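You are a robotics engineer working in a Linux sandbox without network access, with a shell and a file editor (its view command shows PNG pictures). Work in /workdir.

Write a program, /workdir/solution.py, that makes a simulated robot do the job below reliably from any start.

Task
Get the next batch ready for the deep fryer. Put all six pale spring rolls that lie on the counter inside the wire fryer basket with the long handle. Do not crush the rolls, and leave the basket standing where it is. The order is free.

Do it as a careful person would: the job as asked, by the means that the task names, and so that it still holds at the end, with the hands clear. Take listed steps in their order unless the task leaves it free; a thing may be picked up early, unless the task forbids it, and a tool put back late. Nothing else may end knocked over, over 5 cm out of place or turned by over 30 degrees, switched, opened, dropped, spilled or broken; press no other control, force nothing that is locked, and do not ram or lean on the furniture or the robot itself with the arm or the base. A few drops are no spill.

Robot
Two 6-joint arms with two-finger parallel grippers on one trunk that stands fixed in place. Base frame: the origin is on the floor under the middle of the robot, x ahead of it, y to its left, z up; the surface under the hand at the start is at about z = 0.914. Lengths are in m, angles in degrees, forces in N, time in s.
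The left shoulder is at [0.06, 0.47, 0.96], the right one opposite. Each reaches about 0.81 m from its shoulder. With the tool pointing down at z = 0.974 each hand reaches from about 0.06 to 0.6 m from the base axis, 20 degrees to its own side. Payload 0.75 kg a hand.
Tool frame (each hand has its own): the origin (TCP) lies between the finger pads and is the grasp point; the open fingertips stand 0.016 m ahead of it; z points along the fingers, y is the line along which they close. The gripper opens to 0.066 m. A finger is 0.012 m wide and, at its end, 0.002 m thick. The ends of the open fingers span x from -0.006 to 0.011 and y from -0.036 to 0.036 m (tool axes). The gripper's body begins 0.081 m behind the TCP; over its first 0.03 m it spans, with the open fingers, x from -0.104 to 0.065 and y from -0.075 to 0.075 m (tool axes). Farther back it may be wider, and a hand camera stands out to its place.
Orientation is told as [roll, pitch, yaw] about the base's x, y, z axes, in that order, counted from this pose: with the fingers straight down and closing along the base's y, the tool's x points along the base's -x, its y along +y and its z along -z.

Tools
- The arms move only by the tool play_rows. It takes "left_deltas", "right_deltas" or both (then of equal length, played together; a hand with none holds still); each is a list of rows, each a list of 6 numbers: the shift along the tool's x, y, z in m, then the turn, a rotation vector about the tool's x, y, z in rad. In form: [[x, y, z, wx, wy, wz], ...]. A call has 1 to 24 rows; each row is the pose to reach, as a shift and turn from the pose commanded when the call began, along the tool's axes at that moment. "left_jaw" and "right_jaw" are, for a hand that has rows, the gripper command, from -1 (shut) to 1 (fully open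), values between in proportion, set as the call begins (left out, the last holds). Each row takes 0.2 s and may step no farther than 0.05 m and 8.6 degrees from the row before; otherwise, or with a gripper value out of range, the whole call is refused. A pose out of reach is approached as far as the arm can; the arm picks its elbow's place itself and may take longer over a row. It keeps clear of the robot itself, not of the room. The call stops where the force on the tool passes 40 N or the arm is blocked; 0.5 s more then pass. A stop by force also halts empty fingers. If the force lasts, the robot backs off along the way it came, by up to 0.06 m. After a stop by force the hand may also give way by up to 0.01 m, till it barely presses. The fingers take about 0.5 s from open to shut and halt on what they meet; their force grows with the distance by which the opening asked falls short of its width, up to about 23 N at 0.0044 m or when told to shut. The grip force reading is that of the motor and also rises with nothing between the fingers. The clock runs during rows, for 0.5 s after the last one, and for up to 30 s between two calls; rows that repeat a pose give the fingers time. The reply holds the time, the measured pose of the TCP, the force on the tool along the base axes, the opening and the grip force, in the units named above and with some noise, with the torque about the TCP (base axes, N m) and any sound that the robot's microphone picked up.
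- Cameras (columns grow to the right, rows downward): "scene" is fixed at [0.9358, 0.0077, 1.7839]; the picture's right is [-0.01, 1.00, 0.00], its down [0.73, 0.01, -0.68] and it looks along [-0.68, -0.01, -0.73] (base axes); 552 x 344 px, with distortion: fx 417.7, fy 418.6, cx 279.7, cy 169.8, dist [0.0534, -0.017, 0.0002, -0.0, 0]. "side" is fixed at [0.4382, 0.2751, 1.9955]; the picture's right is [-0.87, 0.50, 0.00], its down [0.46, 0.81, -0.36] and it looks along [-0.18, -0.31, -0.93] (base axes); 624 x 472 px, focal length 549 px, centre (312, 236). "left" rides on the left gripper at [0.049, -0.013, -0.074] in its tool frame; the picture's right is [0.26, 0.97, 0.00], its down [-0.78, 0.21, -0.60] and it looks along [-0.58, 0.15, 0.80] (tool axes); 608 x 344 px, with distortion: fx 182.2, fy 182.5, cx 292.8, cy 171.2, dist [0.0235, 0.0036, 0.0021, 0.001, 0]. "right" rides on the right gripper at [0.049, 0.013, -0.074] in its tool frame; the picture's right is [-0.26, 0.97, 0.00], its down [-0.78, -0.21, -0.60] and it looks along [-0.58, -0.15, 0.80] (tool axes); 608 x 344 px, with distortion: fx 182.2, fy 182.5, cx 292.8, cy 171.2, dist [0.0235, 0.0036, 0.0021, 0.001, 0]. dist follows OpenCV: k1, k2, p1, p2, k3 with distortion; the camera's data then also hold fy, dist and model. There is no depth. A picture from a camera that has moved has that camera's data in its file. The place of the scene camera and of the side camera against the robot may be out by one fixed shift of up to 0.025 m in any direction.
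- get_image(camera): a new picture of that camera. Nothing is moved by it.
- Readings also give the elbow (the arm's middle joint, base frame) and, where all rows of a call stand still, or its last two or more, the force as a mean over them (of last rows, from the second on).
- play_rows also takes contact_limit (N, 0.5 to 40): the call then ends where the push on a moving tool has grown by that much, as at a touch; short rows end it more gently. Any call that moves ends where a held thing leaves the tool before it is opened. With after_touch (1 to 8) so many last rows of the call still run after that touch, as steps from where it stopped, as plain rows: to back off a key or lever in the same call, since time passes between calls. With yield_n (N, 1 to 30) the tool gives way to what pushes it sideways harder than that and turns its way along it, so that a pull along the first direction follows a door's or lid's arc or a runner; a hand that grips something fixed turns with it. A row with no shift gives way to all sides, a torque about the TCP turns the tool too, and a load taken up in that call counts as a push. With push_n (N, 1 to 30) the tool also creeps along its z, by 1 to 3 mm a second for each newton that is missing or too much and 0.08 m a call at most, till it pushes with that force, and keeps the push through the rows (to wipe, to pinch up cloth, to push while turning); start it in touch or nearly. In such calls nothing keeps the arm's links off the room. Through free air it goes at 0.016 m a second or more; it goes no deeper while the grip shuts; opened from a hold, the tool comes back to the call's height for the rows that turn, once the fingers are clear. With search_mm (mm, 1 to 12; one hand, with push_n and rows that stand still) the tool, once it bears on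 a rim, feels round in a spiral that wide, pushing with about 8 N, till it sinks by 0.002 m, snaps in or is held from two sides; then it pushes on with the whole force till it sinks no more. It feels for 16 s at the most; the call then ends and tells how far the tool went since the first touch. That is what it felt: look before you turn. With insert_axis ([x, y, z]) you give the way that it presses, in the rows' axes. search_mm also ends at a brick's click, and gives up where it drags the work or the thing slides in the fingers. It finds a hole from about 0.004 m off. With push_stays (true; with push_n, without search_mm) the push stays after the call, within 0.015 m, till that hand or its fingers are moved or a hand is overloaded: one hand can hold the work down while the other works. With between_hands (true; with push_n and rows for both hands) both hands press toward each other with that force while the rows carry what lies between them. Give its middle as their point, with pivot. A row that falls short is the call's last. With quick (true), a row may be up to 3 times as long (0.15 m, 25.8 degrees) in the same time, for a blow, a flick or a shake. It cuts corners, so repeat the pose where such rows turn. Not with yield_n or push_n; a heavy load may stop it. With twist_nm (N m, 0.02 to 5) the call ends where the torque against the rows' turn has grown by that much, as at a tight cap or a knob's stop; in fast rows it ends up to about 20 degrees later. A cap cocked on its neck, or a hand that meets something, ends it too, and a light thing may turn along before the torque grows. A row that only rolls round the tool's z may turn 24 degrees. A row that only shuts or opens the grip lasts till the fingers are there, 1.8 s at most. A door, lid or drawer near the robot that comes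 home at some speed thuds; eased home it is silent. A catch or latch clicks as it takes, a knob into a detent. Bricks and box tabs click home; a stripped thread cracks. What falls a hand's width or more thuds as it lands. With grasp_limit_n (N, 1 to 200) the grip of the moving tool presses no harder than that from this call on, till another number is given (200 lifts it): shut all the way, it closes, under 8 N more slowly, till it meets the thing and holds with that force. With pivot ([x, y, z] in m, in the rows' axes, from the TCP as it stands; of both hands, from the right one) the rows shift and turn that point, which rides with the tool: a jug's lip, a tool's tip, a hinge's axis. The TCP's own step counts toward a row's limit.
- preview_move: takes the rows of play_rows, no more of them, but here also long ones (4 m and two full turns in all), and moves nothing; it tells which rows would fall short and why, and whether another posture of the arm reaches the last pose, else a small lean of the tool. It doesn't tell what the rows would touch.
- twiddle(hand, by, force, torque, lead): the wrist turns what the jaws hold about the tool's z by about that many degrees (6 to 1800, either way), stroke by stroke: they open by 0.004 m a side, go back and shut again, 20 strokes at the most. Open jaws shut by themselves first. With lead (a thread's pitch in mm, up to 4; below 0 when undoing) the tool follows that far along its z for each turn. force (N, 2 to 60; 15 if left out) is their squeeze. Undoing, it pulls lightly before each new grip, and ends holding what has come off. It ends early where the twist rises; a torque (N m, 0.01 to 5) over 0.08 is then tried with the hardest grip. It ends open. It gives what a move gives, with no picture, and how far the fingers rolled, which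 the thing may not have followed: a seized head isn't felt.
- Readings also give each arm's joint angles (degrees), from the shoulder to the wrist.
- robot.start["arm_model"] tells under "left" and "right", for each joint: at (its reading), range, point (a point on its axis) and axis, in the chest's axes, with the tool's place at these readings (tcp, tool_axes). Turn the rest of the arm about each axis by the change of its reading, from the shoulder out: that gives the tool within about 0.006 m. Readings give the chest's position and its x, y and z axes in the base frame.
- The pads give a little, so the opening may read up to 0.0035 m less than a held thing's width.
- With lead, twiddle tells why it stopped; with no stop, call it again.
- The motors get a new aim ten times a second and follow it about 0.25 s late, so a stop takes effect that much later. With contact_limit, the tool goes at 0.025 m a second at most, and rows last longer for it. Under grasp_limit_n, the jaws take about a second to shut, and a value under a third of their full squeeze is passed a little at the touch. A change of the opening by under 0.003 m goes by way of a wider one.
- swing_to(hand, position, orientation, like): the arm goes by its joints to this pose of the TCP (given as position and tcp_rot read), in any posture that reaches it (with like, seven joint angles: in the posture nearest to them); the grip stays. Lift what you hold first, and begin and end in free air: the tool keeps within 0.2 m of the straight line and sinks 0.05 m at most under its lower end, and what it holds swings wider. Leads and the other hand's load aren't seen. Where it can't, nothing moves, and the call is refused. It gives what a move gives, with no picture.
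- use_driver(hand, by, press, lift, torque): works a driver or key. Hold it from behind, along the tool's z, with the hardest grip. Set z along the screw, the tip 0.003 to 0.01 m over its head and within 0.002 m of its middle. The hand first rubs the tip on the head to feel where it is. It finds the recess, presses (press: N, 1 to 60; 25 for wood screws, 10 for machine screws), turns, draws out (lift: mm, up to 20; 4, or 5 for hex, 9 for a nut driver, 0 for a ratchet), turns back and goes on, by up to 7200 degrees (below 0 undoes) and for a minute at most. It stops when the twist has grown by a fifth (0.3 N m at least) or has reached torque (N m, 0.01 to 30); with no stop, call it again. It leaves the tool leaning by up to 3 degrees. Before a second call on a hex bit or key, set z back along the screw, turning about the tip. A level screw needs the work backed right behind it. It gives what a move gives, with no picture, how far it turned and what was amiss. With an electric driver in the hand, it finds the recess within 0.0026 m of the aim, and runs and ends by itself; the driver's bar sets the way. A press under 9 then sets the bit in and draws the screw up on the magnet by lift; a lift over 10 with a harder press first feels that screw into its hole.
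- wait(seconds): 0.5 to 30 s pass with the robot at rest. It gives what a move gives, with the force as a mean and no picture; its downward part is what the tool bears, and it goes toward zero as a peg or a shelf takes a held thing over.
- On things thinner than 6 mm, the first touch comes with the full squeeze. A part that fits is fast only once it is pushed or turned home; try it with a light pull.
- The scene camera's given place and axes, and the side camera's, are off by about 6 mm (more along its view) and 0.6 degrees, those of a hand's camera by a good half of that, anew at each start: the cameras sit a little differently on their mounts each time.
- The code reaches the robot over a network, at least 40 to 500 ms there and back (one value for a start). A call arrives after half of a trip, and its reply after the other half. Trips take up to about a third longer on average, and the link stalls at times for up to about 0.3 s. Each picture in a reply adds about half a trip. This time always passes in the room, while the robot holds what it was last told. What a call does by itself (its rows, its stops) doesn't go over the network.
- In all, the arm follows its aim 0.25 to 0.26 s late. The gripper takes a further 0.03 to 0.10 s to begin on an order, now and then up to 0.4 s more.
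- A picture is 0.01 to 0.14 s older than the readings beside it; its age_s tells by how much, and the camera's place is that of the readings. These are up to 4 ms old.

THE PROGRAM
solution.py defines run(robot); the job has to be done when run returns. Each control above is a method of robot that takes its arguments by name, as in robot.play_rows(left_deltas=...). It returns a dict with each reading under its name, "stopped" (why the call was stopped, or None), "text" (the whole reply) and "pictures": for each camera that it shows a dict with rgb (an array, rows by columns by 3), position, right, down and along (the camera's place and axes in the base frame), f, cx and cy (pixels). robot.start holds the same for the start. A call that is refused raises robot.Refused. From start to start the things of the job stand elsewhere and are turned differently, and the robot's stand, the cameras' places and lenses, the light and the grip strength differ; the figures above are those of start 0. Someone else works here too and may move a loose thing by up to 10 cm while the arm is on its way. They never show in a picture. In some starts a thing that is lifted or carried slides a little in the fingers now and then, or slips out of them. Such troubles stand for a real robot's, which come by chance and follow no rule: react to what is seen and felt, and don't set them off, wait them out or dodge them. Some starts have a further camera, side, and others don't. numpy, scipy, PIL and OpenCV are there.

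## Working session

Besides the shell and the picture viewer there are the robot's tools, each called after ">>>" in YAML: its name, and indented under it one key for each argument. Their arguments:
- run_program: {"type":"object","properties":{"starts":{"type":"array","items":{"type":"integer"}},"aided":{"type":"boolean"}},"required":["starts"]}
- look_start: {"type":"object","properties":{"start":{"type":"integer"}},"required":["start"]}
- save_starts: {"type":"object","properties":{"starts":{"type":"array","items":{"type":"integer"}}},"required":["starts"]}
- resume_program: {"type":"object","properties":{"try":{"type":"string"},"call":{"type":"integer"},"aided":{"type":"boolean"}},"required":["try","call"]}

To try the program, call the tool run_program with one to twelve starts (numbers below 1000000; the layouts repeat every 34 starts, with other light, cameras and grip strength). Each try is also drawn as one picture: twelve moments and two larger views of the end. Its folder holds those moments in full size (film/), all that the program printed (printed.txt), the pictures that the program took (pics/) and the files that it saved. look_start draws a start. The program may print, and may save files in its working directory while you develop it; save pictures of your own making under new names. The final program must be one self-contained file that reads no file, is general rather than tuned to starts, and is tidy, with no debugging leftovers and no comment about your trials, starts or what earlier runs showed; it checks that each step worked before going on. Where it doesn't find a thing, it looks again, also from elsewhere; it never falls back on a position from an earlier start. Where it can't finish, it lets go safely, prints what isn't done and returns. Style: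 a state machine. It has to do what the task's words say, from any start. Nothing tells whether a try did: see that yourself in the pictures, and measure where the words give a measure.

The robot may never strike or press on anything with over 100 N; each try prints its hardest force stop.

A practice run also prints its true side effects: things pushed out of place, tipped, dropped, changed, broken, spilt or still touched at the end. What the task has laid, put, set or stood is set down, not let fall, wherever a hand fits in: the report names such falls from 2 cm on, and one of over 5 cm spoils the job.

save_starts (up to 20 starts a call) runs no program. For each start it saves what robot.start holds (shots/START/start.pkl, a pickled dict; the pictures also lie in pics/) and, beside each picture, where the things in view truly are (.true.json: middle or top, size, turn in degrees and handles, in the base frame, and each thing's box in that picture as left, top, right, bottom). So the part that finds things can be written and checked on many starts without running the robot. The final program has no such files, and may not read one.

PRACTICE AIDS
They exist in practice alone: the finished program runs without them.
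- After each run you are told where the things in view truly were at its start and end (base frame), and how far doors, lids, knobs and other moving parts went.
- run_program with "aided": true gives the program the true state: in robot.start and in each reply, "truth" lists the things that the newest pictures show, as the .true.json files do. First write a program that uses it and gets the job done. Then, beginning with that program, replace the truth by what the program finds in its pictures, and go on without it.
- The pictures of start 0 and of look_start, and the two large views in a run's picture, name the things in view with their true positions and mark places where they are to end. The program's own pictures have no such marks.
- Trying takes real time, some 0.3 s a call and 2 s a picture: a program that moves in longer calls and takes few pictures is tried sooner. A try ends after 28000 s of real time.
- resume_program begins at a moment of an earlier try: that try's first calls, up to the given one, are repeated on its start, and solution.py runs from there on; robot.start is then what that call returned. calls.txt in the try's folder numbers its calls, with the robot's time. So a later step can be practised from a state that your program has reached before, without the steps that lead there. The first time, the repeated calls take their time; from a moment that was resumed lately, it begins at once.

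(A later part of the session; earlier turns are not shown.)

```bash
cd /workdir && sed -n 420,860p solution.py
```

```text
    outer += [(a, b) for a in (-1.2, -1.08, 1.08, 1.2) for b in (-0.6, 0, 0.6)]
    spots = np.array(inner + outer) @ np.stack([along * long, across * wide], 1) + centre[:, None]
    values = sample(signs, view.project(spots))
    return values[:, :len(inner)].mean(1), values[:, len(inner):].mean(1)


def find_rolls(view, signs, places, height, rng):
    """Poses and scores of the rolls near these places; signs is +1 on pastry, -1 off it, 0 where hidden."""
    places = places[sample(blur(signs, 1.0), view.project(places)) > 0.2, :2]
    headings = np.arange(0, 180, 15.0)
    poses = np.column_stack([places.repeat(len(headings), 0), np.tile(headings, len(places))])
    found = []
    if len(poses):
        inner, outer = roll_fit(view, signs, poses, height)
        scores = (inner - outer) / 2 * (inner > 0.15)
    while len(poses) and scores.max() > 0.3:
        pose = poses[scores.argmax()]
        for size in (1.0, 0.6, 0.35):
            trials = pose + rng.normal(size=(300, 3)) * [0.005, 0.005, 8] * size
            inner, outer = roll_fit(view, signs, trials, height)
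            pose = trials[np.argsort(outer - inner)[:12]].mean(0)
        inner, outer = roll_fit(view, signs, pose[None], height)
        roll = Roll([*pose[:2], height], pose[2], (inner[0] - outer[0]) / 2 * (inner[0] > 0.3))
        scores[scores.argmax()] = 0
        scores[roll.distance(poses) < 0.02] = 0
        if roll.score > 0.4 and all(other.distance(roll.centre) > 0.02 for other in found):
            found.append(roll)
    return found


def trace_roll(view, signs, guess, rng):
    """The roll near a guess whose outline covers the most pastry and the least else."""
    def gain(roll):
        drift = np.linalg.norm(roll.spine() - guess.spine(), axis=1).mean()
        return cv2.sumElems(view.outline(roll.body()) * signs)[0] - 2 * area * drift

    area = view.outline(guess.body()).sum()
    best, most = guess, gain(guess)
    for size in np.geomspace(1, 0.12, 350):
        step = rng.normal(size=3) * size
        roll = Roll(best.centre + step * [0.007, 0.007, 0], best.heading + 8 * step[2])
        value = gain(roll)
        if value > most:
            best, most = roll, value
    return best


def stands_out(view, signs, roll):
    """Whether a good part of this roll is in sight, as pastry with little of it round about."""
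    inner = view.outline(roll.body())
    ring = view.outline(roll.body([1.2, 1.7, 1.7])) - inner
    on, off = ((mask * signs).sum() / ((mask * np.abs(signs)).sum() + 1) for mask in (inner, ring))
    return on > 0.3 and on - off > 1 and sample(np.abs(signs), view.project(roll.spine())).mean() > 0.4


class Counter:
    """Maps of where the counter has been seen bare, and where something other than a roll has been seen on it."""

    CORNER, STEP = np.array([0.1, -0.7]), 0.0025

    def __init__(self):
        self.cells = plane(*(c + self.STEP * np.arange(n) for c, n in zip(self.CORNER, (320, 560))), COUNTER_Z + 0.01)
        self.bare, self.cluttered = np.zeros((2, *self.cells.shape[:2]), np.uint8)

    def add(self, view, hidden):
        uv, ray = view.project(self.cells), view.position - self.cells
        known = (sample(1 - hidden, uv) > 0.99) & (np.linalg.norm(ray[..., :2], axis=-1) < 1.2 * ray[..., 2])
        known &= ray @ view.axes[2] < 0
        foreign = (view.light < -0.9) | (view.yellow < -0.15)
        plain = (blur(view.light, 2) > -0.5) & (np.abs(blur(view.yellow, 2)) < 0.07)
        for chart, mask in ((self.cluttered, foreign), (self.bare, plain)):
            chart[known] = sample(mask.astype(np.float32), uv)[known] > 0.5

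    def vacate(self, roll):
        self.bare[roll.distance(self.cells) < ROLL_WIDTH] = 1

    def reader(self, chart):
        return lambda points: sample(chart.astype(np.float32), (points[..., 1::-1] - self.CORNER[::-1]) / self.STEP)

    def crowding(self, rolls):
        """A function that tells how deep points lie within the clutter or these rolls, a margin included."""
        taken = cv2.morphologyEx(self.cluttered, cv2.MORPH_CLOSE, np.ones((7, 7)))
        for roll in rolls:
            taken |= roll.distance(self.cells) < ROLL_WIDTH / 2
        inward, outward = (cv2.distanceTransform(mask, cv2.DIST_L2, 3) for mask in (taken, 1 - taken))
        return self.reader(np.clip((inward - outward) * self.STEP + 0.004, 0, 0.018))

    def free_spots(self, rolls, basket):
        """Poses [x, y, heading] in which a roll would lie on the bare counter with room round it."""
        free = cv2.medianBlur(self.bare, 5) & (basket.gap(self.cells) > 0.025)
        for roll in rolls:
            free &= roll.distance(self.cells) > ROLL_WIDTH / 2
        room = self.reader(cv2.distanceTransform(free, cv2.DIST_L2, 3) * self.STEP)
        places, spots = self.cells[::6, ::6].reshape(-1, 3), []
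        for heading in range(0, 180, 30):
            roomy = room(places[:, None] + Roll([0, 0, 0], heading).spine()).min(1) > 0.03
            spots += [(x, y, heading) for x, y, _ in places[roomy]]
        return np.array(spots).reshape(-1, 3)


UPPER_ARM, FOREARM, HAND = 0.3059, 0.300, 0.1997
SHOULDER = {"left": np.array([0.06, 0.47, 0.96]), "right": np.array([0.06, -0.47, 0.96])}
EASY_REACH, MAX_REACH, FULL_REACH = 0.575, 0.592, 0.598
PINCH, TIP_END = np.array([0.002, 0.0, 0.008]), np.array([0.002, 0.0, 0.016])
TIP_HEIGHT = 0.003
FULL_OPENING, RELEASE_OPENING = 0.066, 0.042
STAND_OFF = 0.075
REST_H = FLOOR_H + ROLL_HEIGHT / 2
UNSAFE = 0.3


def joints_of(side, position, frame, most=UPPER_ARM + FOREARM):
    """Joint angles (degrees) for tool poses, and how far the wrist is from the shoulder; it goes at most so far."""
    wrist = position - HAND * frame[..., 2] - SHOULDER[side]
    reach = np.linalg.norm(wrist, axis=-1)
    swing = np.arctan2(wrist[..., 1], wrist[..., 0])
    lean = np.arccos(wrist[..., 2] / reach)
    span = np.minimum(reach, most)
    upper = lean - np.arccos(np.clip((UPPER_ARM**2 + span**2 - FOREARM**2) / (2 * UPPER_ARM * span), -1, 1))
    fore = lean + np.arccos(np.clip((FOREARM**2 + span**2 - UPPER_ARM**2) / (2 * FOREARM * span), -1, 1))
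    rest = np.swapaxes(Rotation.from_euler("ZY", np.stack([swing, fore], -1)).as_matrix(), -1, -2) @ frame
    angles = [swing, upper, fore - upper, np.arctan2(rest[..., 1, 2], rest[..., 0, 2]),
              np.arccos(np.clip(rest[..., 2, 2], -1, 1)), np.arctan2(rest[..., 2, 1], -rest[..., 2, 0])]
    return np.degrees(np.stack(angles, -1)), reach


def pose_of(side, joints):
    """Tool position and axes for joint angles."""
    q = np.radians(joints)
    upper = Rotation.from_euler("ZY", q[..., :2]).as_matrix()
    fore = Rotation.from_euler("ZY", np.stack([q[..., 0], q[..., 1] + q[..., 2]], -1)).as_matrix()
    frame = fore @ Rotation.from_euler("ZYZ", q[..., 3:]).as_matrix()
    return SHOULDER[side] + UPPER_ARM * upper[..., 2] + FOREARM * fore[..., 2] + HAND * frame[..., 2], frame


class Kinematics:
    """Turns an arm's joint readings into the pose that its tool truly has, and back."""

    # Joint zeros (degrees), shift at the rest pose (m), shift (m) and turn (rad) of the hand camera.
    SPREAD = np.array([0.9] * 3 + [2.5] * 3 + [0.003] * 3 + [0.003] * 3 + [0.006] * 3)

    def __init__(self, side, rest, errors=np.zeros(15)):
        self.side, self.errors, self.limit = side, errors, MAX_REACH
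        self.shift = errors[6:9] + pose_of(side, rest)[0] - pose_of(side, rest + errors[:6])[0]

    def pose(self, joints):
        position, frame = pose_of(self.side, joints + self.errors[:6])
        return position + self.shift, frame

    def joints(self, position, frame):
        joints, reach = joints_of(self.side, position - self.shift, frame, FULL_REACH)
        return joints - self.errors[:6], reach

    def strain(self, position, frame):
        """Zero for poses that the arm takes with ease, and growing beyond them."""
        q, reach = self.joints(position, frame)
        angles = (over(np.abs(q[..., 3]), 75) + over(q[..., 4], 118) + over(-q[..., 4], -22)
                  + over(np.abs(q[..., 5]), 155) + over(q[..., 1], 76))
        return over(reach, self.limit) + 0.025 * over(reach, EASY_REACH) + over(-reach, -0.25) + 0.001 * angles


def hand_points(side, opening):
    """Points that outline the gripper, in the tool frame; the first four are the fingertips' corners."""
    fingers = [[0.002 + k * half_x, sign * (opening / 2 + thick), z]
               for z, half_x, thick in ((0.016, 0.006, 0.003), (0.002, 0.011, 0.009), (-0.012, 0.016, 0.015),
                                        (-0.026, 0.021, 0.021), (-0.04, 0.026, 0.027), (-0.055, 0.03, 0.028))
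               for sign in (-1, 1) for k in (-1, 1)]
    rail = [[x, y, z] for x in (-0.028, 0.028) for y in np.linspace(-0.075, 0.075, 9) for z in (-0.072, -0.095)]
    rail += [[0, y, z] for y in (-0.075, 0.075) for z in (-0.072, -0.095)]
    lens = [0.053, -0.013 if side == "left" else 0.013, -0.08] + 0.012 * np.vstack([np.eye(3), -np.eye(3)])
    block = [[x, y, z] for x, z in ((-0.1, -0.093), (-0.08, -0.102), (-0.06, -0.11), (-0.109, -0.114))
             for y in (-0.023, 0, 0.023)]
    wrist = [[x, y, z] for x in (-0.03, 0, 0.028) for y in (-0.028, 0, 0.028) if x or y
             for z in (-0.112, -0.135, -0.165, -0.2)]
    return np.vstack([fingers, rail, lens, block, wrist])


def carry(points, position, frame):
    """Tool-frame points in the base frame, for one or many poses."""
    return points @ np.swapaxes(frame, -1, -2) + position[..., None, :]


def grip_frame(heading, slope, twist, pitch):
    """Tool axes, and the roll's direction, for a roll that points along heading and dips by slope.

    The tool is turned about the roll by twist and leans along it by pitch (all in degrees).
    """
    heading, slope, twist, pitch = np.broadcast_arrays(heading, slope, twist, pitch)
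    roll = Rotation.from_euler("ZYX", np.stack([heading, slope, twist], -1), degrees=True).as_matrix()
    lean = Rotation.from_rotvec(pitch[..., None] * [0, -1, 0], degrees=True).as_matrix()
    return roll @ lean * [-1, 1, -1], roll[..., 0]


class Pile:
    """What lies in the basket, as maps of its top and of the height at which a further roll would bear on it."""

    STEP = 0.003

    def __init__(self, basket, rolls):
        self.basket = basket
        self.cells = basket.world(plane(np.arange(-50, 51) * self.STEP, np.arange(-50, 51) * self.STEP, 0))
        self.surface = np.full(self.cells.shape[:2], COUNTER_Z + FLOOR_H)
        self.bearing = np.full(self.cells.shape[:2], COUNTER_Z + REST_H)
        self.rolls = [self.add(roll) for roll in rolls]
        lowest = cv2.erode(self.bearing, np.ones((3, 3)))
        self.firm = np.where(lowest > COUNTER_Z + REST_H + 0.017, lowest, COUNTER_Z + REST_H)

    def add(self, roll):
        """Let a roll come to rest on those before it; returns it at that height."""
        heights = np.min([self.read(self.bearing, roll.spine() + aside * np.cross(UP, roll.along))
                          for aside in (-0.005, 0, 0.005)], 0)
        roll = Roll([*roll.centre[:2], (heights[:5].max() + heights[4:].max()) / 2], roll.heading)
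        share = over(1 - (roll.distance(self.cells) / ROLL_WIDTH) ** 2, 0)
        self.bearing = np.maximum(self.bearing, (share > 0) * (roll.centre[2] + ROLL_HEIGHT * np.sqrt(share)))
        self.surface = np.maximum(self.surface, roll.top(self.cells))
        return roll

    def read(self, chart, points):
        index = np.clip(np.round(self.basket.local(points)[..., :2] / self.STEP).astype(int) + 50, 0, 100)
        return chart[index[..., 0], index[..., 1]]

    def rest_height(self, centre, along):
        """The lowest height that a roll let go here may settle at; two rolls with a wide gap between them give way."""
        level = along * [1, 1, 0] / np.linalg.norm(along[..., :2], axis=-1, keepdims=True)
        aside = np.cross(UP, level)[..., None, :] * np.linspace(-0.032, 0.032, 9)[:, None]
        spine = (centre[..., None, :] + aside)[..., None, :] + level[..., None, None, :] * SPINE[:, None]
        heights = self.read(self.firm, spine)
        walled = (np.abs(self.basket.local(spine[..., 4, :])[..., :2]) > HALF - 0.014).any(-1)
        walled[..., 4] = False
        return ((heights[..., :4].max(-1) + heights[..., 5:].max(-1)) / 2 + walled).min(-1)


def survey(view, hidden, basket, rolls, most, rng):
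    """The rolls in the basket, moved to where a view from above shows them.

    Pastry that none of them accounts for is a further roll, up to the most there can be, or one that has rolled there.
    A roll that the view shows not to be there is left out.
    """
    def unexplained(others):
        return signs * (1 - np.max([hidden] + [view.outline(roll.body([1.02, 1.1, 1.1])) for roll in others], 0))

    def without(k):
        return unexplained(rolls[:k] + rolls[k + 1:])

    signs = view.signs(1 - view.outline(basket.corners(REST_H, 0.004)) * view.outline(basket.corners(RIM_H, 0.004)))
    places = basket.world(plane(np.arange(-0.096, 0.1, 0.006), np.arange(-0.072, 0.075, 0.006), REST_H)).reshape(-1, 3)
    for _ in range(2):
        rolls = Pile(basket, rolls).rolls
        rest = unexplained(rolls)
        for stray in find_rolls(view, rest, places, COUNTER_Z + REST_H, rng)[:1]:
            worth = (view.outline(stray.body()) * rest).sum()
            gains = [(view.outline(roll.body()) * without(k)).sum() for k, roll in enumerate(rolls)]
            if len(rolls) < most and min(gains, default=0) >= 0:
                rolls.append(stray)
            elif min(gains, default=worth) < worth / 2:
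                rolls[int(np.argmin(gains))] = stray
        for k in reversed(range(len(rolls))):
            rolls[k] = trace_roll(view, without(k), rolls[k], rng)
    return [roll for roll in rolls if np.average(signs * (1 - hidden), weights=view.outline(roll.body()) + 1e-9) > -0.3]


def minimise(cost, low, high, rng, seeds=None):
    """Search a box for the lowest cost: many random trials, of which the best are improved."""
    low, high = np.array(low, float), np.array(high, float)
    trials = rng.uniform(low, high, (5000, len(low)))
    if seeds is not None:
        trials[:len(seeds)] = np.clip(seeds, low, high)
    costs = cost(trials)
    for rounds, keep in ((np.geomspace(0.1, 0.025, 12), 32), (np.geomspace(0.04, 0.003, 30), 6)):
        order = np.argsort(costs)[:keep]
        trials, costs = trials[order], costs[order]
        for size in rounds:
            steps = rng.normal(size=(keep, 640 // keep, len(low))) * rng.uniform(0.2, 1.3, (keep, 640 // keep, 1))
            near = np.clip(trials[:, None] + steps * size * (high - low), low, high)
            near[:, 0] = trials
            values = cost(near.reshape(-1, len(low))).reshape(keep, -1)
            trials, costs = near[np.arange(keep), values.argmin(1)], values.min(1)
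    return trials[costs.argmin()], costs.min()


class GraspPlanner:
    """Ways to take one roll from the counter: [end, twist, opening, shift aside, pitch, offset along the roll]."""

    PITCHES, OFFSETS = np.arange(-35, 51, 5.0), np.linspace(-0.027, 0.027, 7)
    STANCES = [(0.062, 0), (0.05, 0.004), (0.05, -0.004), (0.04, 0), (0.04, 0.005), (0.04, -0.005)]

    def __init__(self, model, roll, basket, crowding):
        self.model, self.roll, self.basket, self.crowding = model, roll, basket, crowding

    def pose(self, x):
        end, twist, opening, shift, pitch, offset = np.moveaxis(x, -1, 0)
        frame, along = grip_frame(self.roll.heading + 180 * end, 0, twist, pitch)
        position = self.roll.centre - offset[..., None] * along - frame @ PINCH + frame[..., 1] * shift[..., None]
        lowest = position[..., 2] + frame[..., 2, :] @ TIP_END - 0.007 * np.abs(frame[..., 2, 0])
        lowest -= (opening / 2 + 0.002) * np.abs(frame[..., 2, 1])
        wanted = COUNTER_Z + TIP_HEIGHT * ramp(np.abs(twist), 28, 8)
        return position + frame[..., 2] * ((wanted - lowest) / frame[..., 2, 2])[..., None], frame

    def judge(self, x):
        """Cost of each way, and its clearance from the basket; the fingertips alone may brush the mesh."""
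        position, frame = self.pose(x)
        twist, opening, shift, pitch, offset = x[:, 1:].T
        shut, spread = hand_points(self.model.side, 0), hand_points(self.model.side, 1)
        points = carry(shut + (spread - shut) * opening[:, None, None], position, frame)
        back, brush = -frame[..., 2], 0.008 * ramp(shut[:, 2], -0.026, 0.016)
        gap = np.min([(self.basket.gap(points + back[:, None] * d) + brush).min(1) for d in (0, 0.035, STAND_OFF)], 0)
        strain = self.model.strain(position, frame) + self.model.strain(position + back * STAND_OFF, frame)
        depth = TIP_END[2] - ((self.roll.centre - position) * frame[..., 2]).sum(1) + offset * np.sin(np.radians(pitch))
        cost = 20 * strain + 0.5 * over(-gap, -0.014) + 6 * over(-gap, -0.007)
        cost += 3 * over(COUNTER_Z + 0.02 - points[:, 24:, 2].min(1), 0) + 5 * over(-depth, -0.007)
        cost += 1.5 * self.crowding(points[:, :4]).max(1) + 0.4 * self.crowding(points[:, 4:8]).max(1)
        cost += 0.004 * (twist / 20) ** 2 + 0.002 * (pitch / 40) ** 2 + 0.0003 * over(pitch, 35)
        cost += 0.003 * (offset / 0.028) ** 2
        cost += 0.15 * (FULL_OPENING - opening) + 2 * over(np.abs(shift) + 0.02 - opening / 2, 0)
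        return cost + UNSAFE * ((gap < 0.003) | (strain > 0.006)), gap

    def best(self, holds, ends=(0, 1)):
        """For each hold [pitch, offset]: the best way, its cost and its clearance."""
        ways = np.array([[[end, twist, *stance, *hold] for hold in holds]
                         for end in ends for twist in range(-32, 33, 4) for stance in self.STANCES])
        parts = np.array_split(ways.reshape(-1, 6), ways.size // 12000 + 1)
        cost, gap = np.hstack([self.judge(part) for part in parts]).reshape(2, -1, len(holds))
        best, column = cost.argmin(0), np.arange(len(holds))
        return ways[best, column], cost[best, column], gap[best, column]

    def cost_of_holds(self):
        """The cost of the best way for any hold, as a function."""
        table = self.best([(pitch, offset) for pitch in self.PITCHES for offset in self.OFFSETS])[1]
        return RegularGridInterpolator((self.PITCHES, self.OFFSETS), table.reshape(len(self.PITCHES), -1))


def relay_spot(grasps, taker, spots, rng):
    """Where to lay a roll on the counter for the other arm to take it on: the cost, the hold and the roll there."""
    holds = [(pitch, 0) for pitch in range(-15, 46, 15)]
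    reach = np.max([np.linalg.norm(spots[:, :2] - shoulder[:2], axis=1) for shoulder in SHOULDER.values()], 0)
    picks, options = grasps.best(holds)[1], [(np.inf, None, None)]
    for x, y, heading in spots[np.argsort(reach + rng.uniform(0, 0.06, len(spots)))[:18]]:
        spot = Roll([x, y, ROLL_Z], heading)
        puts, takes = (GraspPlanner(model, spot, grasps.basket, grasps.crowding).best(holds)[1]
                       for model in (grasps.model, taker))
        options.append(((picks + puts).min() + takes.min(), holds[(picks + puts).argmin()], spot))
    return min(options, key=lambda option: option[0])


class SetDownPlanner:
    """Ways to lay a held roll in the basket: [u, v, heading, slope, twist, lift, pitch, offset]."""

    LOW, HIGH = [-0.095, -0.07, -200, -55, -50, 0.003], [0.095, 0.07, 200, 40, 50, 0.04]

    def __init__(self, model, margin, basket, contents, pinch=PINCH):
        self.model, self.margin, self.basket, self.pinch = model, margin, basket, pinch
        self.pile, self.points = Pile(basket, contents), hand_points(model.side, RELEASE_OPENING)

    def pose(self, x):
        u, v, heading, slope, twist, lift, pitch, offset = x.T
        frame, along = grip_frame(heading + self.basket.heading, slope, twist, pitch)
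        centre = self.basket.world(np.stack([u, v, 0 * u], -1))
        spine = centre[:, None] + along[:, None] * SPINE[:, None] * 1.15
        centre[:, 2] += (self.pile.read(self.pile.bearing, spine) - spine[..., 2]).max(1) + lift
        return centre - offset[:, None] * along - frame @ self.pinch, frame, centre, along

    def judge(self, x):
        """Cost of each way, its clearance from the basket, how far the roll's middle sinks, the arm's strain."""
        position, frame, centre, along = self.pose(x)
        points = carry(self.points, position, frame)
        gap = np.min([self.basket.gap(self.raised(points, position, rise), True).min(1) for rise in (0, 0.03, 0.06)], 0)
        gap -= self.margin
        strain = self.model.strain(position, frame)
        lying = along @ self.basket.axes
        ends = (np.abs(x[:, :2]) + np.abs(lying[:, :2]) * 0.045 + 0.016 - HALF).max(1)
        rest = self.pile.rest_height(centre, along)
        fall = centre[:, 2] - rest
        pinched = over(self.pile.read(self.pile.surface, points[:, :8]) + 0.005 - points[:, :8, 2], 0).max(1)
        cost = 20 * strain + 0.8 * over(-gap, -0.018) + 4 * over(-gap, -0.012) + 15 * over(-gap, -0.009)
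        cost += 0.6 * over(ends, -0.016) + 5 * over(ends, -0.009) + 3 * pinched
        cost += 0.8 * over(fall, 0.005) + 1.5 * over(fall, 0.013) + 0.4 * x[:, 5] + 0.003 * (x[:, 3] / 20) ** 2
        cost += 0.55 * (rest - COUNTER_Z - REST_H) + 1.5 * over(rest, COUNTER_Z + REST_H + 0.026)
        cost += 4 * over(centre[:, 2], COUNTER_Z + REST_H + 0.035) + 6 * over(centre[:, 2], COUNTER_Z + REST_H + 0.043)
        cost += 0.13 * (0.095 - x[:, 0]) + 0.012 * np.abs(lying[:, 0])
        return cost + UNSAFE * ((gap < 0.006) | (fall > 0.045) | (strain > 0.004)), gap, fall, strain

    def raised(self, points, position, rise):
        """The points after the arm has risen at the shoulder."""
        out = position - SHOULDER[self.model.side]
        axis = np.cross(out, UP)
        swing = Rotation.from_rotvec(axis * rise / np.square(axis).sum(-1, keepdims=True)).as_matrix()
        return (points - SHOULDER[self.model.side]) @ np.swapaxes(swing, -1, -2) + SHOULDER[self.model.side]

    def with_grasp(self, grasps, rng):
        """The best way, with the hold that suits both it and the grasp, and their cost."""
        hold_cost = grasps.cost_of_holds()
        low, high = ([grasps.PITCHES[k], grasps.OFFSETS[k]] for k in (0, -1))
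        return minimise(lambda x: self.judge(x)[0] + hold_cost(x[:, 6:]), self.LOW + low, self.HIGH + high, rng)

    def with_hold(self, hold, before, rng):
        """The best way for a given hold, and its cost; one like the way chosen before is preferred."""
        def cost(x):
            return self.judge(x)[0] + 0.004 * np.tanh(np.abs((x - before)[:, :3] / [0.03, 0.03, 40]).sum(1))

        return minimise(cost, self.LOW + hold, self.HIGH + hold, rng, before[None])


TIP_CORNERS = np.array([[0.008, -0.0342, 0.016], [0.008, 0.0342, 0.016]])
RAISE = np.array([0, -1.0, 0, 0, 0, 0])
GRIP_FORCE, HELD_WIDTHS = 6.0, (0.016, 0.034)


class Stopped(Exception):
    """A move ended before its last row."""


class Arm:
    """One arm with its camera. It moves along joint paths and makes up for the lag of its soft joints."""

    # How much more the joints read than they are told (degrees), after growing and after shrinking.
    LAG = np.array([[-0.1, 0.0, -0.3, -0.15, 0.0, -0.2], [0.2, 1.6, 0.6, 0.15, 0.35, 0.2]])

    def __init__(self, robot, side):
        self.robot, self.side = robot, side
        self.read(robot.start)
        self.home, self.lag, self.aim = self.joints, self.LAG.copy(), None
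        self.model = Kinematics(side, self.home)
        self.first_view = View(robot.start["pictures"][side])
        position, frame = pose_of(side, self.joints)
        self.lens_at, self.lens_axes = (self.first_view.position - position) @ frame, self.first_view.axes @ frame
        self.brightest, self.held, self.margin = self.first_view.shade, None, 0.0

    def read(self, reply):
        self.reply, self.width = reply, reply[self.side + "_width"]
        frame = turn("xyz", reply[self.side + "_tcp_rot"]) * [-1, 1, -1]
        self.joints, self.reach = joints_of(self.side, np.array(reply[self.side + "_position"]), frame)

    def settle(self):
        """Command the pose that the arm is in, so that later rows have a known pose to start from."""
        side, reply = self.side, self.reply
        self.aim = self.joints
        self.read(self.robot.swing_to(hand=side, position=reply[side + "_position"],
                                      orientation=reply[side + "_tcp_rot"], like=reply[side + "_joint angles"]))

    def play(self, aims, **options):
        """Command these joint angles one after the other."""
```

```bash
cd /workdir && sed -n 860,1240p solution.py
```

```text
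        """Command these joint angles one after the other."""
        for first in range(0, len(aims), 24):
            here, axes = pose_of(self.side, self.aim)
            position, frame = pose_of(self.side, aims[first:first + 24])
            rows = np.hstack([(position - here) @ axes, Rotation.from_matrix(axes.T @ frame).as_rotvec()])
            self.read(self.robot.play_rows(**{self.side + "_deltas": rows.tolist()}, **options))
            if self.reply["stopped"]:
                self.aim = None
                if self.reach > EASY_REACH:
                    self.model.limit = max(self.model.limit - 0.004, EASY_REACH + 0.005)
                raise Stopped(self.reply["stopped"])
            self.aim = aims[first:first + 24][-1]

    def follow(self, path, step=0.04, learn=True):
        """Move so that the joints read these angles in turn, with rows of at most this step."""
        if self.aim is None:
            self.settle()
        path, start = np.vstack([self.joints, path]), self.joints
        aims, lag = [self.aim], self.joints - self.aim
        for a, b in zip(path, path[1:]):
            lag = np.where(b - a > 0.06, self.lag[0], np.where(b - a < -0.06, self.lag[1], lag))
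            aims += [*np.linspace(aims[-1], a - lag, 4), *np.linspace(a - lag, b - lag, 30)]
        aims = np.array(aims)
        position, frame = pose_of(self.side, aims)
        turned = Rotation.from_matrix(frame[:-1].swapaxes(1, 2) @ frame[1:]).magnitude()
        steps = np.max([np.linalg.norm(np.diff(position, axis=0), axis=1), 0.31 * turned,
                        0.005 * np.abs(np.diff(aims, axis=0)).max(1)], 0)
        marks = np.r_[0, np.cumsum(steps + 1e-9)]
        wanted = np.linspace(0, marks[-1], int(marks[-1] / step) + 2)[1:]
        self.play(np.column_stack([np.interp([*wanted, marks[-1]], marks, column) for column in aims.T]))
        if learn:
            lag, moved = self.joints - self.aim, self.joints - (path[-2] if len(path) > 2 else start)
            self.lag[0] = np.where(moved > 0.3, lag, np.minimum(self.lag[0], lag))
            self.lag[1] = np.where(moved < -0.3, lag, np.maximum(self.lag[1], lag))
            self.lag = np.clip(self.lag, self.LAG - 1, self.LAG + 1)

    def jaw(self, opening, rows=2, **options):
        if self.aim is None:
            self.settle()
        self.play(np.tile(self.aim, (rows, 1)), **{self.side + "_jaw": 2 * opening / FULL_OPENING - 1}, **options)

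    def close(self):
        """Close the fingers gently. While they drag on the counter, the shoulder is eased upward."""
        self.jaw(0, 5, grasp_limit_n=GRIP_FORCE)
        start = self.pose()[0]
        step = np.degrees(0.003 / np.linalg.norm((start - SHOULDER[self.side])[:2])) * RAISE
        for _ in range(8):
            if self.width > ROLL_WIDTH - 0.003:
                self.play(np.tile(self.aim + step * (self.pose()[0][2] < start[2] + 0.005), (3, 1)))

    def rise(self, degrees, step):
        """Raise the shoulder. The elbow yields a little the same way, so that its friction isn't read as a force."""
        self.follow([self.joints + degrees * RAISE - [0, 0, 0.2, 0, 0, 0]], step, learn=False)

    def pose(self):
        return self.model.pose(self.joints)

    def straight(self, position, frame, step=0.02, learn=True):
        """Move the tool along a straight line to a pose that is turned little from its present one."""
        here = self.pose()[0]
        line = np.linspace(here, position, int(np.linalg.norm(position - here) / 0.025) + 2)
        path = self.model.joints(line, np.tile(frame, (len(line), 1, 1)))[0]
        self.follow((path + np.linspace(self.joints - path[0], np.zeros(6), len(line)))[1:], step, learn)

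    def outline(self):
        """Points on the hand and on what it holds, in the tool frame."""
        return np.vstack([hand_points(self.side, self.width), *([self.held.outline()] if self.held else [])])

    def headroom(self, joints, basket):
        """By how many degrees the shoulder must rise from these joint angles for the hand to be clear of everything."""
        rises = np.arange(0, 45, 1.0)
        points = carry(self.outline(), *self.model.pose((joints[:, None] + rises[:, None] * RAISE).reshape(-1, 6)))
        height = points[..., 2] - COUNTER_Z
        if basket:
            gap = basket.gap(points)
            blocked = (height < np.where(gap < 0.11, RIM_H + 0.025, 0.06)) | (gap < 0.03)
        else:
            blocked = height < GRIP_H + 0.04
        return (blocked.any(1).reshape(len(joints), -1) * (rises + 1)).max(1)

    def travel(self, goal, basket):
        """Go to these joint angles over everything that stands on the counter."""
        line = np.linspace(self.joints, goal, 25)
        index = np.arange(len(line))
        rise = (self.headroom(line, basket) - 1.5 * np.abs(index - index[:, None])).max(1)
        self.follow(np.vstack([line + rise[:, None] * RAISE, goal]))

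    def camera(self, joints, model):
        """Place and axes that the hand camera truly has at these joint readings."""
        position, frame = model.pose(joints)
        mount = self.lens_axes @ Rotation.from_rotvec(model.errors[12:]).as_matrix()
        return position + frame @ (self.lens_at + model.errors[9:12]), mount @ frame.swapaxes(-1, -2)

    def lens_pixels(self, points, model):
        """Where points of the tool frame show in the hand camera."""
        mount = self.lens_axes @ Rotation.from_rotvec(model.errors[12:]).as_matrix()
        return self.first_view.pixels((points - self.lens_at - model.errors[9:12]) @ mount.T)

    def look(self):
        view = View(self.robot.get_image(camera=self.side)["pictures"][self.side])
        frame = view.axes.T @ self.lens_axes
        view.joints = joints_of(self.side, view.position - frame @ self.lens_at, frame)[0]
        view.position, view.axes = self.camera(view.joints, self.model)
        if self.held:
            view.cues *= 1 - self.held.mask()[..., None]
        return view

    def fingers(self):
        """A mask of the fingers in the hand camera."""
        mask = np.zeros_like(self.brightest)
        outer = hand_points(self.side, self.width)[:24]
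        for sign in (-1, 1):
            finger = outer[outer[:, 1] * sign > 0]
            finger = np.vstack([finger, finger * [1, 0, 1] + [0, sign * self.width / 2, 0]])
            cv2.fillConvexPoly(mask, cv2.convexHull(self.lens_pixels(finger, self.model).astype(np.int32)), 1)
        mask[280:] = 1
        return cv2.dilate(mask, np.ones((11, 11)))

    def tip_corners(self):
        """Pixels of the open fingertips' corners: the fingers alone stay dark in all pictures."""
        nominal = Kinematics(self.side, self.home)
        dark = cv2.morphologyEx((self.brightest < -0.7).astype(np.uint8), cv2.MORPH_OPEN, np.ones((3, 3)))
        pixels, corners = np.argwhere(dark)[:, ::-1], []
        for near, beyond in zip(*(self.lens_pixels(TIP_CORNERS * k, nominal) for k in (1, [1.1, 0.99, 1.02]))):
            around = np.vstack([pixels[np.linalg.norm(pixels - near, axis=1) < 26], near + 30 * (near - beyond)])
            height = around @ (beyond - near) / np.linalg.norm(beyond - near)
            corners.append(around[height > height.max() - 1.5].mean(0))
        return np.array(corners)

    def viewpoints(self, targets, aside, rng):
        """Joint angles, clear of everything, from which the hand camera sees these points from at most so far aside."""
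        middle = targets.mean(0)
        bearing = np.degrees(np.arctan2(*(middle - SHOULDER[self.side])[1::-1]))
        joints = rng.uniform([bearing - 22, -10, 28, -45, 35, -115], [bearing + 22, 55, 105, 45, 115, 115], (12000, 6))
        position, frame = self.model.pose(joints)
        lowest = carry(self.outline(), position, frame)[..., 2].min(1)
        joints = joints[(lowest > COUNTER_Z + GRIP_H + 0.045) & (lowest < COUNTER_Z + 0.28) & (frame[:, 2, 2] < -0.65)]
        position, axes = self.camera(joints, self.model)
        pixels = self.first_view.pixels((targets - position[:, None]) @ axes.swapaxes(1, 2))
        merit = sample(1 - np.maximum(self.fingers(), self.held.mask() if self.held else 0), pixels).mean(1)
        merit -= 3 * over(np.linalg.norm(position - middle, axis=1), 0.3)
        merit -= 2 * over(np.linalg.norm((position - middle)[:, :2], axis=1), aside)
        return joints[np.argsort(-merit)[:60]]


class Held:
    """A roll in the fingers, at [x, z, pitch] in the tool frame; the pattern on its wrapper shows if it slides."""

    # Points that run up the roll's near end and along its upper side.
    SKIN = plane(np.arange(-0.068, 0.049, 0.002), np.linspace(-0.009, 0.009, 7), 0.0)
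    SKIN[..., 2] = ROLL_HEIGHT / 2 * np.sqrt(1 - (2 * SKIN[..., 1] / ROLL_WIDTH) ** 2)
    SKIN[..., 2] *= 1 - over(-SKIN[..., 0], 0.048) / 0.012
    SKIN[..., 0] = np.maximum(SKIN[..., 0], -0.048)
    PLAY = np.array([0.035, 0.014, 60])

    def __init__(self, arm, middle, along):
        self.arm, self.at = arm, np.array([middle[0], middle[2], np.degrees(np.arctan2(along[2], -along[0]))])
        view = arm.look()
        pastry = cv2.erode((blur(view.pastry, 1.5) > 0.5).astype(np.float32), np.ones((5, 5)))
        self.first, self.first_shown = self.pattern(self.marks(view, pastry), self.at[None])

    def points(self, at, local):
        """Points given along, across and above the roll's middle, in the tool frame."""
        x, z, pitch = at.T.reshape((3, -1) + (1,) * (local.ndim - 1))
        cos, sin = np.cos(np.radians(pitch)), np.sin(np.radians(pitch))
        along, across, above = np.moveaxis(local, -1, 0)
        return np.stack([x - along * cos - above * sin, across + 0 * x, z + along * sin - above * cos], -1)

    def mask(self):
        """The pixels that it covers in the hand camera."""
        pixels = self.arm.lens_pixels(self.points(self.at, 1.15 * ROLL_BODY)[0], self.arm.model)
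        return cv2.fillConvexPoly(np.zeros_like(self.arm.brightest), cv2.convexHull(pixels.astype(np.int32)), 1)

    def marks(self, view, usable=1):
        """A picture of the wrapper's seams and colour, which change little with the light, and of what is in sight."""
        disc = cv2.getStructuringElement(cv2.MORPH_ELLIPSE, (11, 11))
        seams = np.clip(cv2.morphologyEx(view.light - view.yellow, cv2.MORPH_BLACKHAT, disc), 0, 0.3)
        return np.dstack([3 * blur(seams, 2), 2 * blur(view.yellow, 1.5), usable * (1 - self.arm.fingers())])

    def pattern(self, picture, at):
        """How the wrapper's marks change along the roll, and where that is in sight."""
        values = sample(picture, self.arm.lens_pixels(self.points(at, self.SKIN), self.arm.model))
        change = np.clip(values[:, 4:] - values[:, :-4], -0.25, 0.25)[..., :2]
        return change, np.minimum(values[:, 4:], values[:, :-4])[..., 2:] > 0.99

    def likeness(self, picture, at):
        change, shown = self.pattern(picture, at)
        a, b = change * (shown & self.first_shown), self.first * (shown & self.first_shown)
        total = (1, 2, 3)
        return (a * b).sum(total) / np.sqrt((a * a).sum(total) * (b * b).sum(total) + 4)

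    def follow(self, rng):
        """Look at the roll and note where it is now; returns how far its ends have slid."""
        def slid(x):
            turned = np.radians(x[:, 2:])
            arm_x, arm_z = self.at[:2] - PINCH[::2]
            middle = np.cos(turned) * [arm_x, arm_z] + np.sin(turned) * [arm_z, -arm_x] + PINCH[::2] + x[:, :2]
            return np.column_stack([middle, self.at[2] + x[:, 2]])

        picture, before = self.marks(self.arm.look()), self.outline()
        still = self.likeness(picture, self.at[None])[0]
        x, cost = minimise(lambda x: 0.25 * np.abs(x / self.PLAY).sum(1) - self.likeness(picture, slid(x)),
                           -self.PLAY, self.PLAY, rng, np.zeros((1, 3)))
        if -cost > max(0.4, still + 0.15):
            self.at = slid(x[None])[0]
        return np.linalg.norm(self.outline() - before, axis=1).max()

    def hold(self):
        """The tool's pitch against the roll, and how far along the roll its middle is from the pinch."""
        pitch = np.radians(self.at[2])
        return self.at[2], (self.at[:2] - PINCH[::2]) @ [-np.cos(pitch), np.sin(pitch)]

    def middle(self):
        return np.array([self.at[0], 0, self.at[1]])

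    def outline(self):
        return self.points(self.at, np.linspace([-0.05, 0, -0.012], [0.05, 0, -0.012], 5))[0]

    def roll(self):
        """Where it is in the base frame."""
        a, b = carry(self.outline()[[0, -1]], *self.arm.pose())
        return Roll((a + b) / 2, np.degrees(np.arctan2(b[1] - a[1], b[0] - a[0])))


def fit_arms(arms, sightings, guess):
    """Fit the arms' errors and the basket's place to the sightings; returns the basket and each sighting's misfit."""
    corners = [arm.tip_corners() for arm in arms]

    def unpack(x):
        models = [Kinematics(arm.side, arm.home, errors * Kinematics.SPREAD)
                  for arm, errors in zip(arms, x[3:].reshape(len(arms), -1))]
        return models, Basket(*guess.origin[:2] + 0.03 * x[:2], guess.heading + 4 * x[2])

    def misfits(models, basket):
        return [sighting.misfit(basket, *arm.camera(sighting.view.joints, models[arms.index(arm)]))
                for arm, sighting in sightings]

    def residuals(x):
        models, basket = unpack(x)
        tips = [(arm.lens_pixels(TIP_CORNERS, model) - seen).ravel() * 2
                for arm, model, seen in zip(arms, models, corners)]
        pixels = np.concatenate(misfits(models, basket) + tips) / 1.5
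        return np.r_[pixels / (1 + pixels**2 / 4) ** 0.25, x]

    models, basket = unpack(least_squares(residuals, np.zeros(3 + 15 * len(arms)), max_nfev=25).x)
    for arm, model in zip(arms, models):
        arm.model = model
    return basket, [np.abs(misfit).mean() for misfit in misfits(models, basket)]


ROLL_COUNT = 6
MAX_STEPS, MAX_SETBACKS, MAX_CALIBRATIONS, MAX_DETOURS = 200, 5, 5, 2
CLEAR_SCORE, FAINT_SCORE = 0.66, 0.5
EASY_COST, FAIR_COST, RELAY_COST = 0.05, 0.1, 0.03
COUNTER_PLACES = plane(np.arange(0.15, 0.85, 0.006), np.arange(-0.65, 0.65, 0.006), ROLL_Z).reshape(-1, 3)
PATCH = plane([-0.08, 0, 0.08], [-0.07, 0, 0.07], 0.0).reshape(-1, 3)


class State(Enum):
    FIND_BASKET = auto()
    CALIBRATE = auto()
    LOOK = auto()
    CHOOSE = auto()
    SEARCH = auto()
    APPROACH = auto()
    GRASP = auto()
    CARRY = auto()
    SET_DOWN = auto()
    LAY_ASIDE = auto()
    INSPECT = auto()
    RECOVER = auto()
    FINISH = auto()
    DONE = auto()


class Plan:
    """Which arm takes a roll with which hold, and its place in the basket or else its spot on the counter."""

    def __init__(self, cost, arm, roll, hold, place=None, spot=None):
        self.cost, self.arm, self.roll, self.hold, self.place, self.spot = cost, arm, roll, hold, place, spot
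        self.way = self.goal = self.lying = None
        self.detours = 0


class Job:
    """The state machine: each state is the method of its name, and returns the next state.

    waiting and laid list the rolls on the counter and in the basket; setbacks and relayed tell where a grasp has
    failed and where a roll was laid aside. released counts the set-downs together with the rolls that slipped out.
    stop_short is by how many degrees of the shoulder a set-down ends above its planned place.
    """

    def __init__(self, robot):
        self.robot, self.rng = robot, np.random.default_rng(0)
        self.arms = [Arm(robot, side) for side in SHOULDER]
        self.cameras = [FixedCamera(robot, name, self.rng) for name in robot.start["pictures"] if name not in SHOULDER]
        self.counter, self.waiting, self.laid, self.setbacks, self.relayed = Counter(), [], [], [], []
        self.basket = self.guess = self.arm = self.plan = None
        self.calibrated, self.calibrations, self.set_downs, self.released, self.stop_short = False, 0, 0, 0, 0.0

    def run(self):
        state = State.FIND_BASKET
        for step in range(MAX_STEPS + 5):
            try:
                state = getattr(self, state.name.lower())()
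            except (Stopped, self.robot.Refused, ValueError) as reason:
                print(f"{state.name} was cut short: {reason}")
                if state in (State.APPROACH, State.GRASP):
                    self.setbacks.append(self.plan.roll)
                if state is State.SET_DOWN and self.arm.held and self.arm.width > HELD_WIDTHS[0]:
                    self.arm.margin += 0.003
                state = State.RECOVER
            if state is State.DONE:
                break
            if step >= MAX_STEPS and state is not State.RECOVER:
                state = State.FINISH
        self.report()

    def report(self):
        if len(self.laid) >= ROLL_COUNT and not self.clear_rolls():
            print(f"Done: {ROLL_COUNT} rolls are in the basket.")
            return
        print(f"Not done: {len(self.laid)} of {ROLL_COUNT} rolls are known to be in the basket.")
        if not self.calibrated:
            print("The basket could not be located.")
        for roll in self.clear_rolls():
            print(f"A roll seems to lie at {roll.centre.round(3)}.")

    # Seeing

    def note(self, view):
        """Bring the list of waiting rolls up to date with a view; returns the rolls that it shows."""
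        signs = view.signs(view.basket_outline(self.basket))
        ray = view.position - COUNTER_PLACES
        places = COUNTER_PLACES[(np.linalg.norm(ray[:, :2], axis=1) < 1.8 * ray[:, 2]) & (ray @ view.axes[2] < 0)]
        found = [roll for roll in find_rolls(view, signs, places, ROLL_Z, self.rng) if roll.score > FAINT_SCORE]
        self.waiting = [old for old in self.waiting
                        if roll_fit(view, signs, np.array([[*old.centre[:2], old.heading]]), ROLL_Z)[0][0] > -0.6]
        for roll in found:
            self.remember(roll)
        return found

    def remember(self, roll):
        """Put a roll on the waiting list, in place of earlier sightings of it unless they are more exact."""
        same = [old for old in self.waiting if old.distance(roll.centre) < 0.022]
        roll.score = max(other.score for other in same + [roll])
        if roll.exact or not any(old.exact and old.distance(roll.spine()[1:-1]).max() < 0.012 for old in same):
            self.waiting = [old for old in self.waiting if old not in same] + [roll]

    def note_close(self, arm, view):
        """As note, for a hand camera, which also shows what else lies about."""
        self.counter.add(view, np.maximum(view.basket_outline(self.basket), arm.fingers()))
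        return self.note(view)

    def look_at(self, arm, points, aside=0.1):
        """Bring a hand camera over these points and take a picture."""
        self.use(arm)
        choices = arm.viewpoints(points, aside, self.rng)[:15]
        arm.travel(choices[np.abs(choices - arm.joints).max(1).argmin()], self.basket)
        return arm.look()

    def basket_moved(self, views=None):
        """What the fixed cameras tell of the basket: True if it has moved, False if not, None if they can't tell."""
        for camera in sorted(self.cameras, key=lambda camera: -camera.share):
            moved = camera.watch(views[camera] if views else camera.look())
            if moved:
                self.guess = camera.basket
            if moved is not None:
                return moved
        return None

    def move_basket(self, new):
        """Note a new place of the basket, with the rolls in it."""
        old, self.basket, self.guess = self.basket, new, new
        self.laid = [Roll(new.world(old.local(roll.centre)), roll.heading + new.heading - old.heading)
                     for roll in self.laid]

    def note_fall(self, roll):
        """A roll has slipped out here. If it fell into the basket, the pile may be higher than it looks."""
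        self.released += 1
        if (np.abs(self.basket.local(roll.centre)[:2]) < HALF).all():
```

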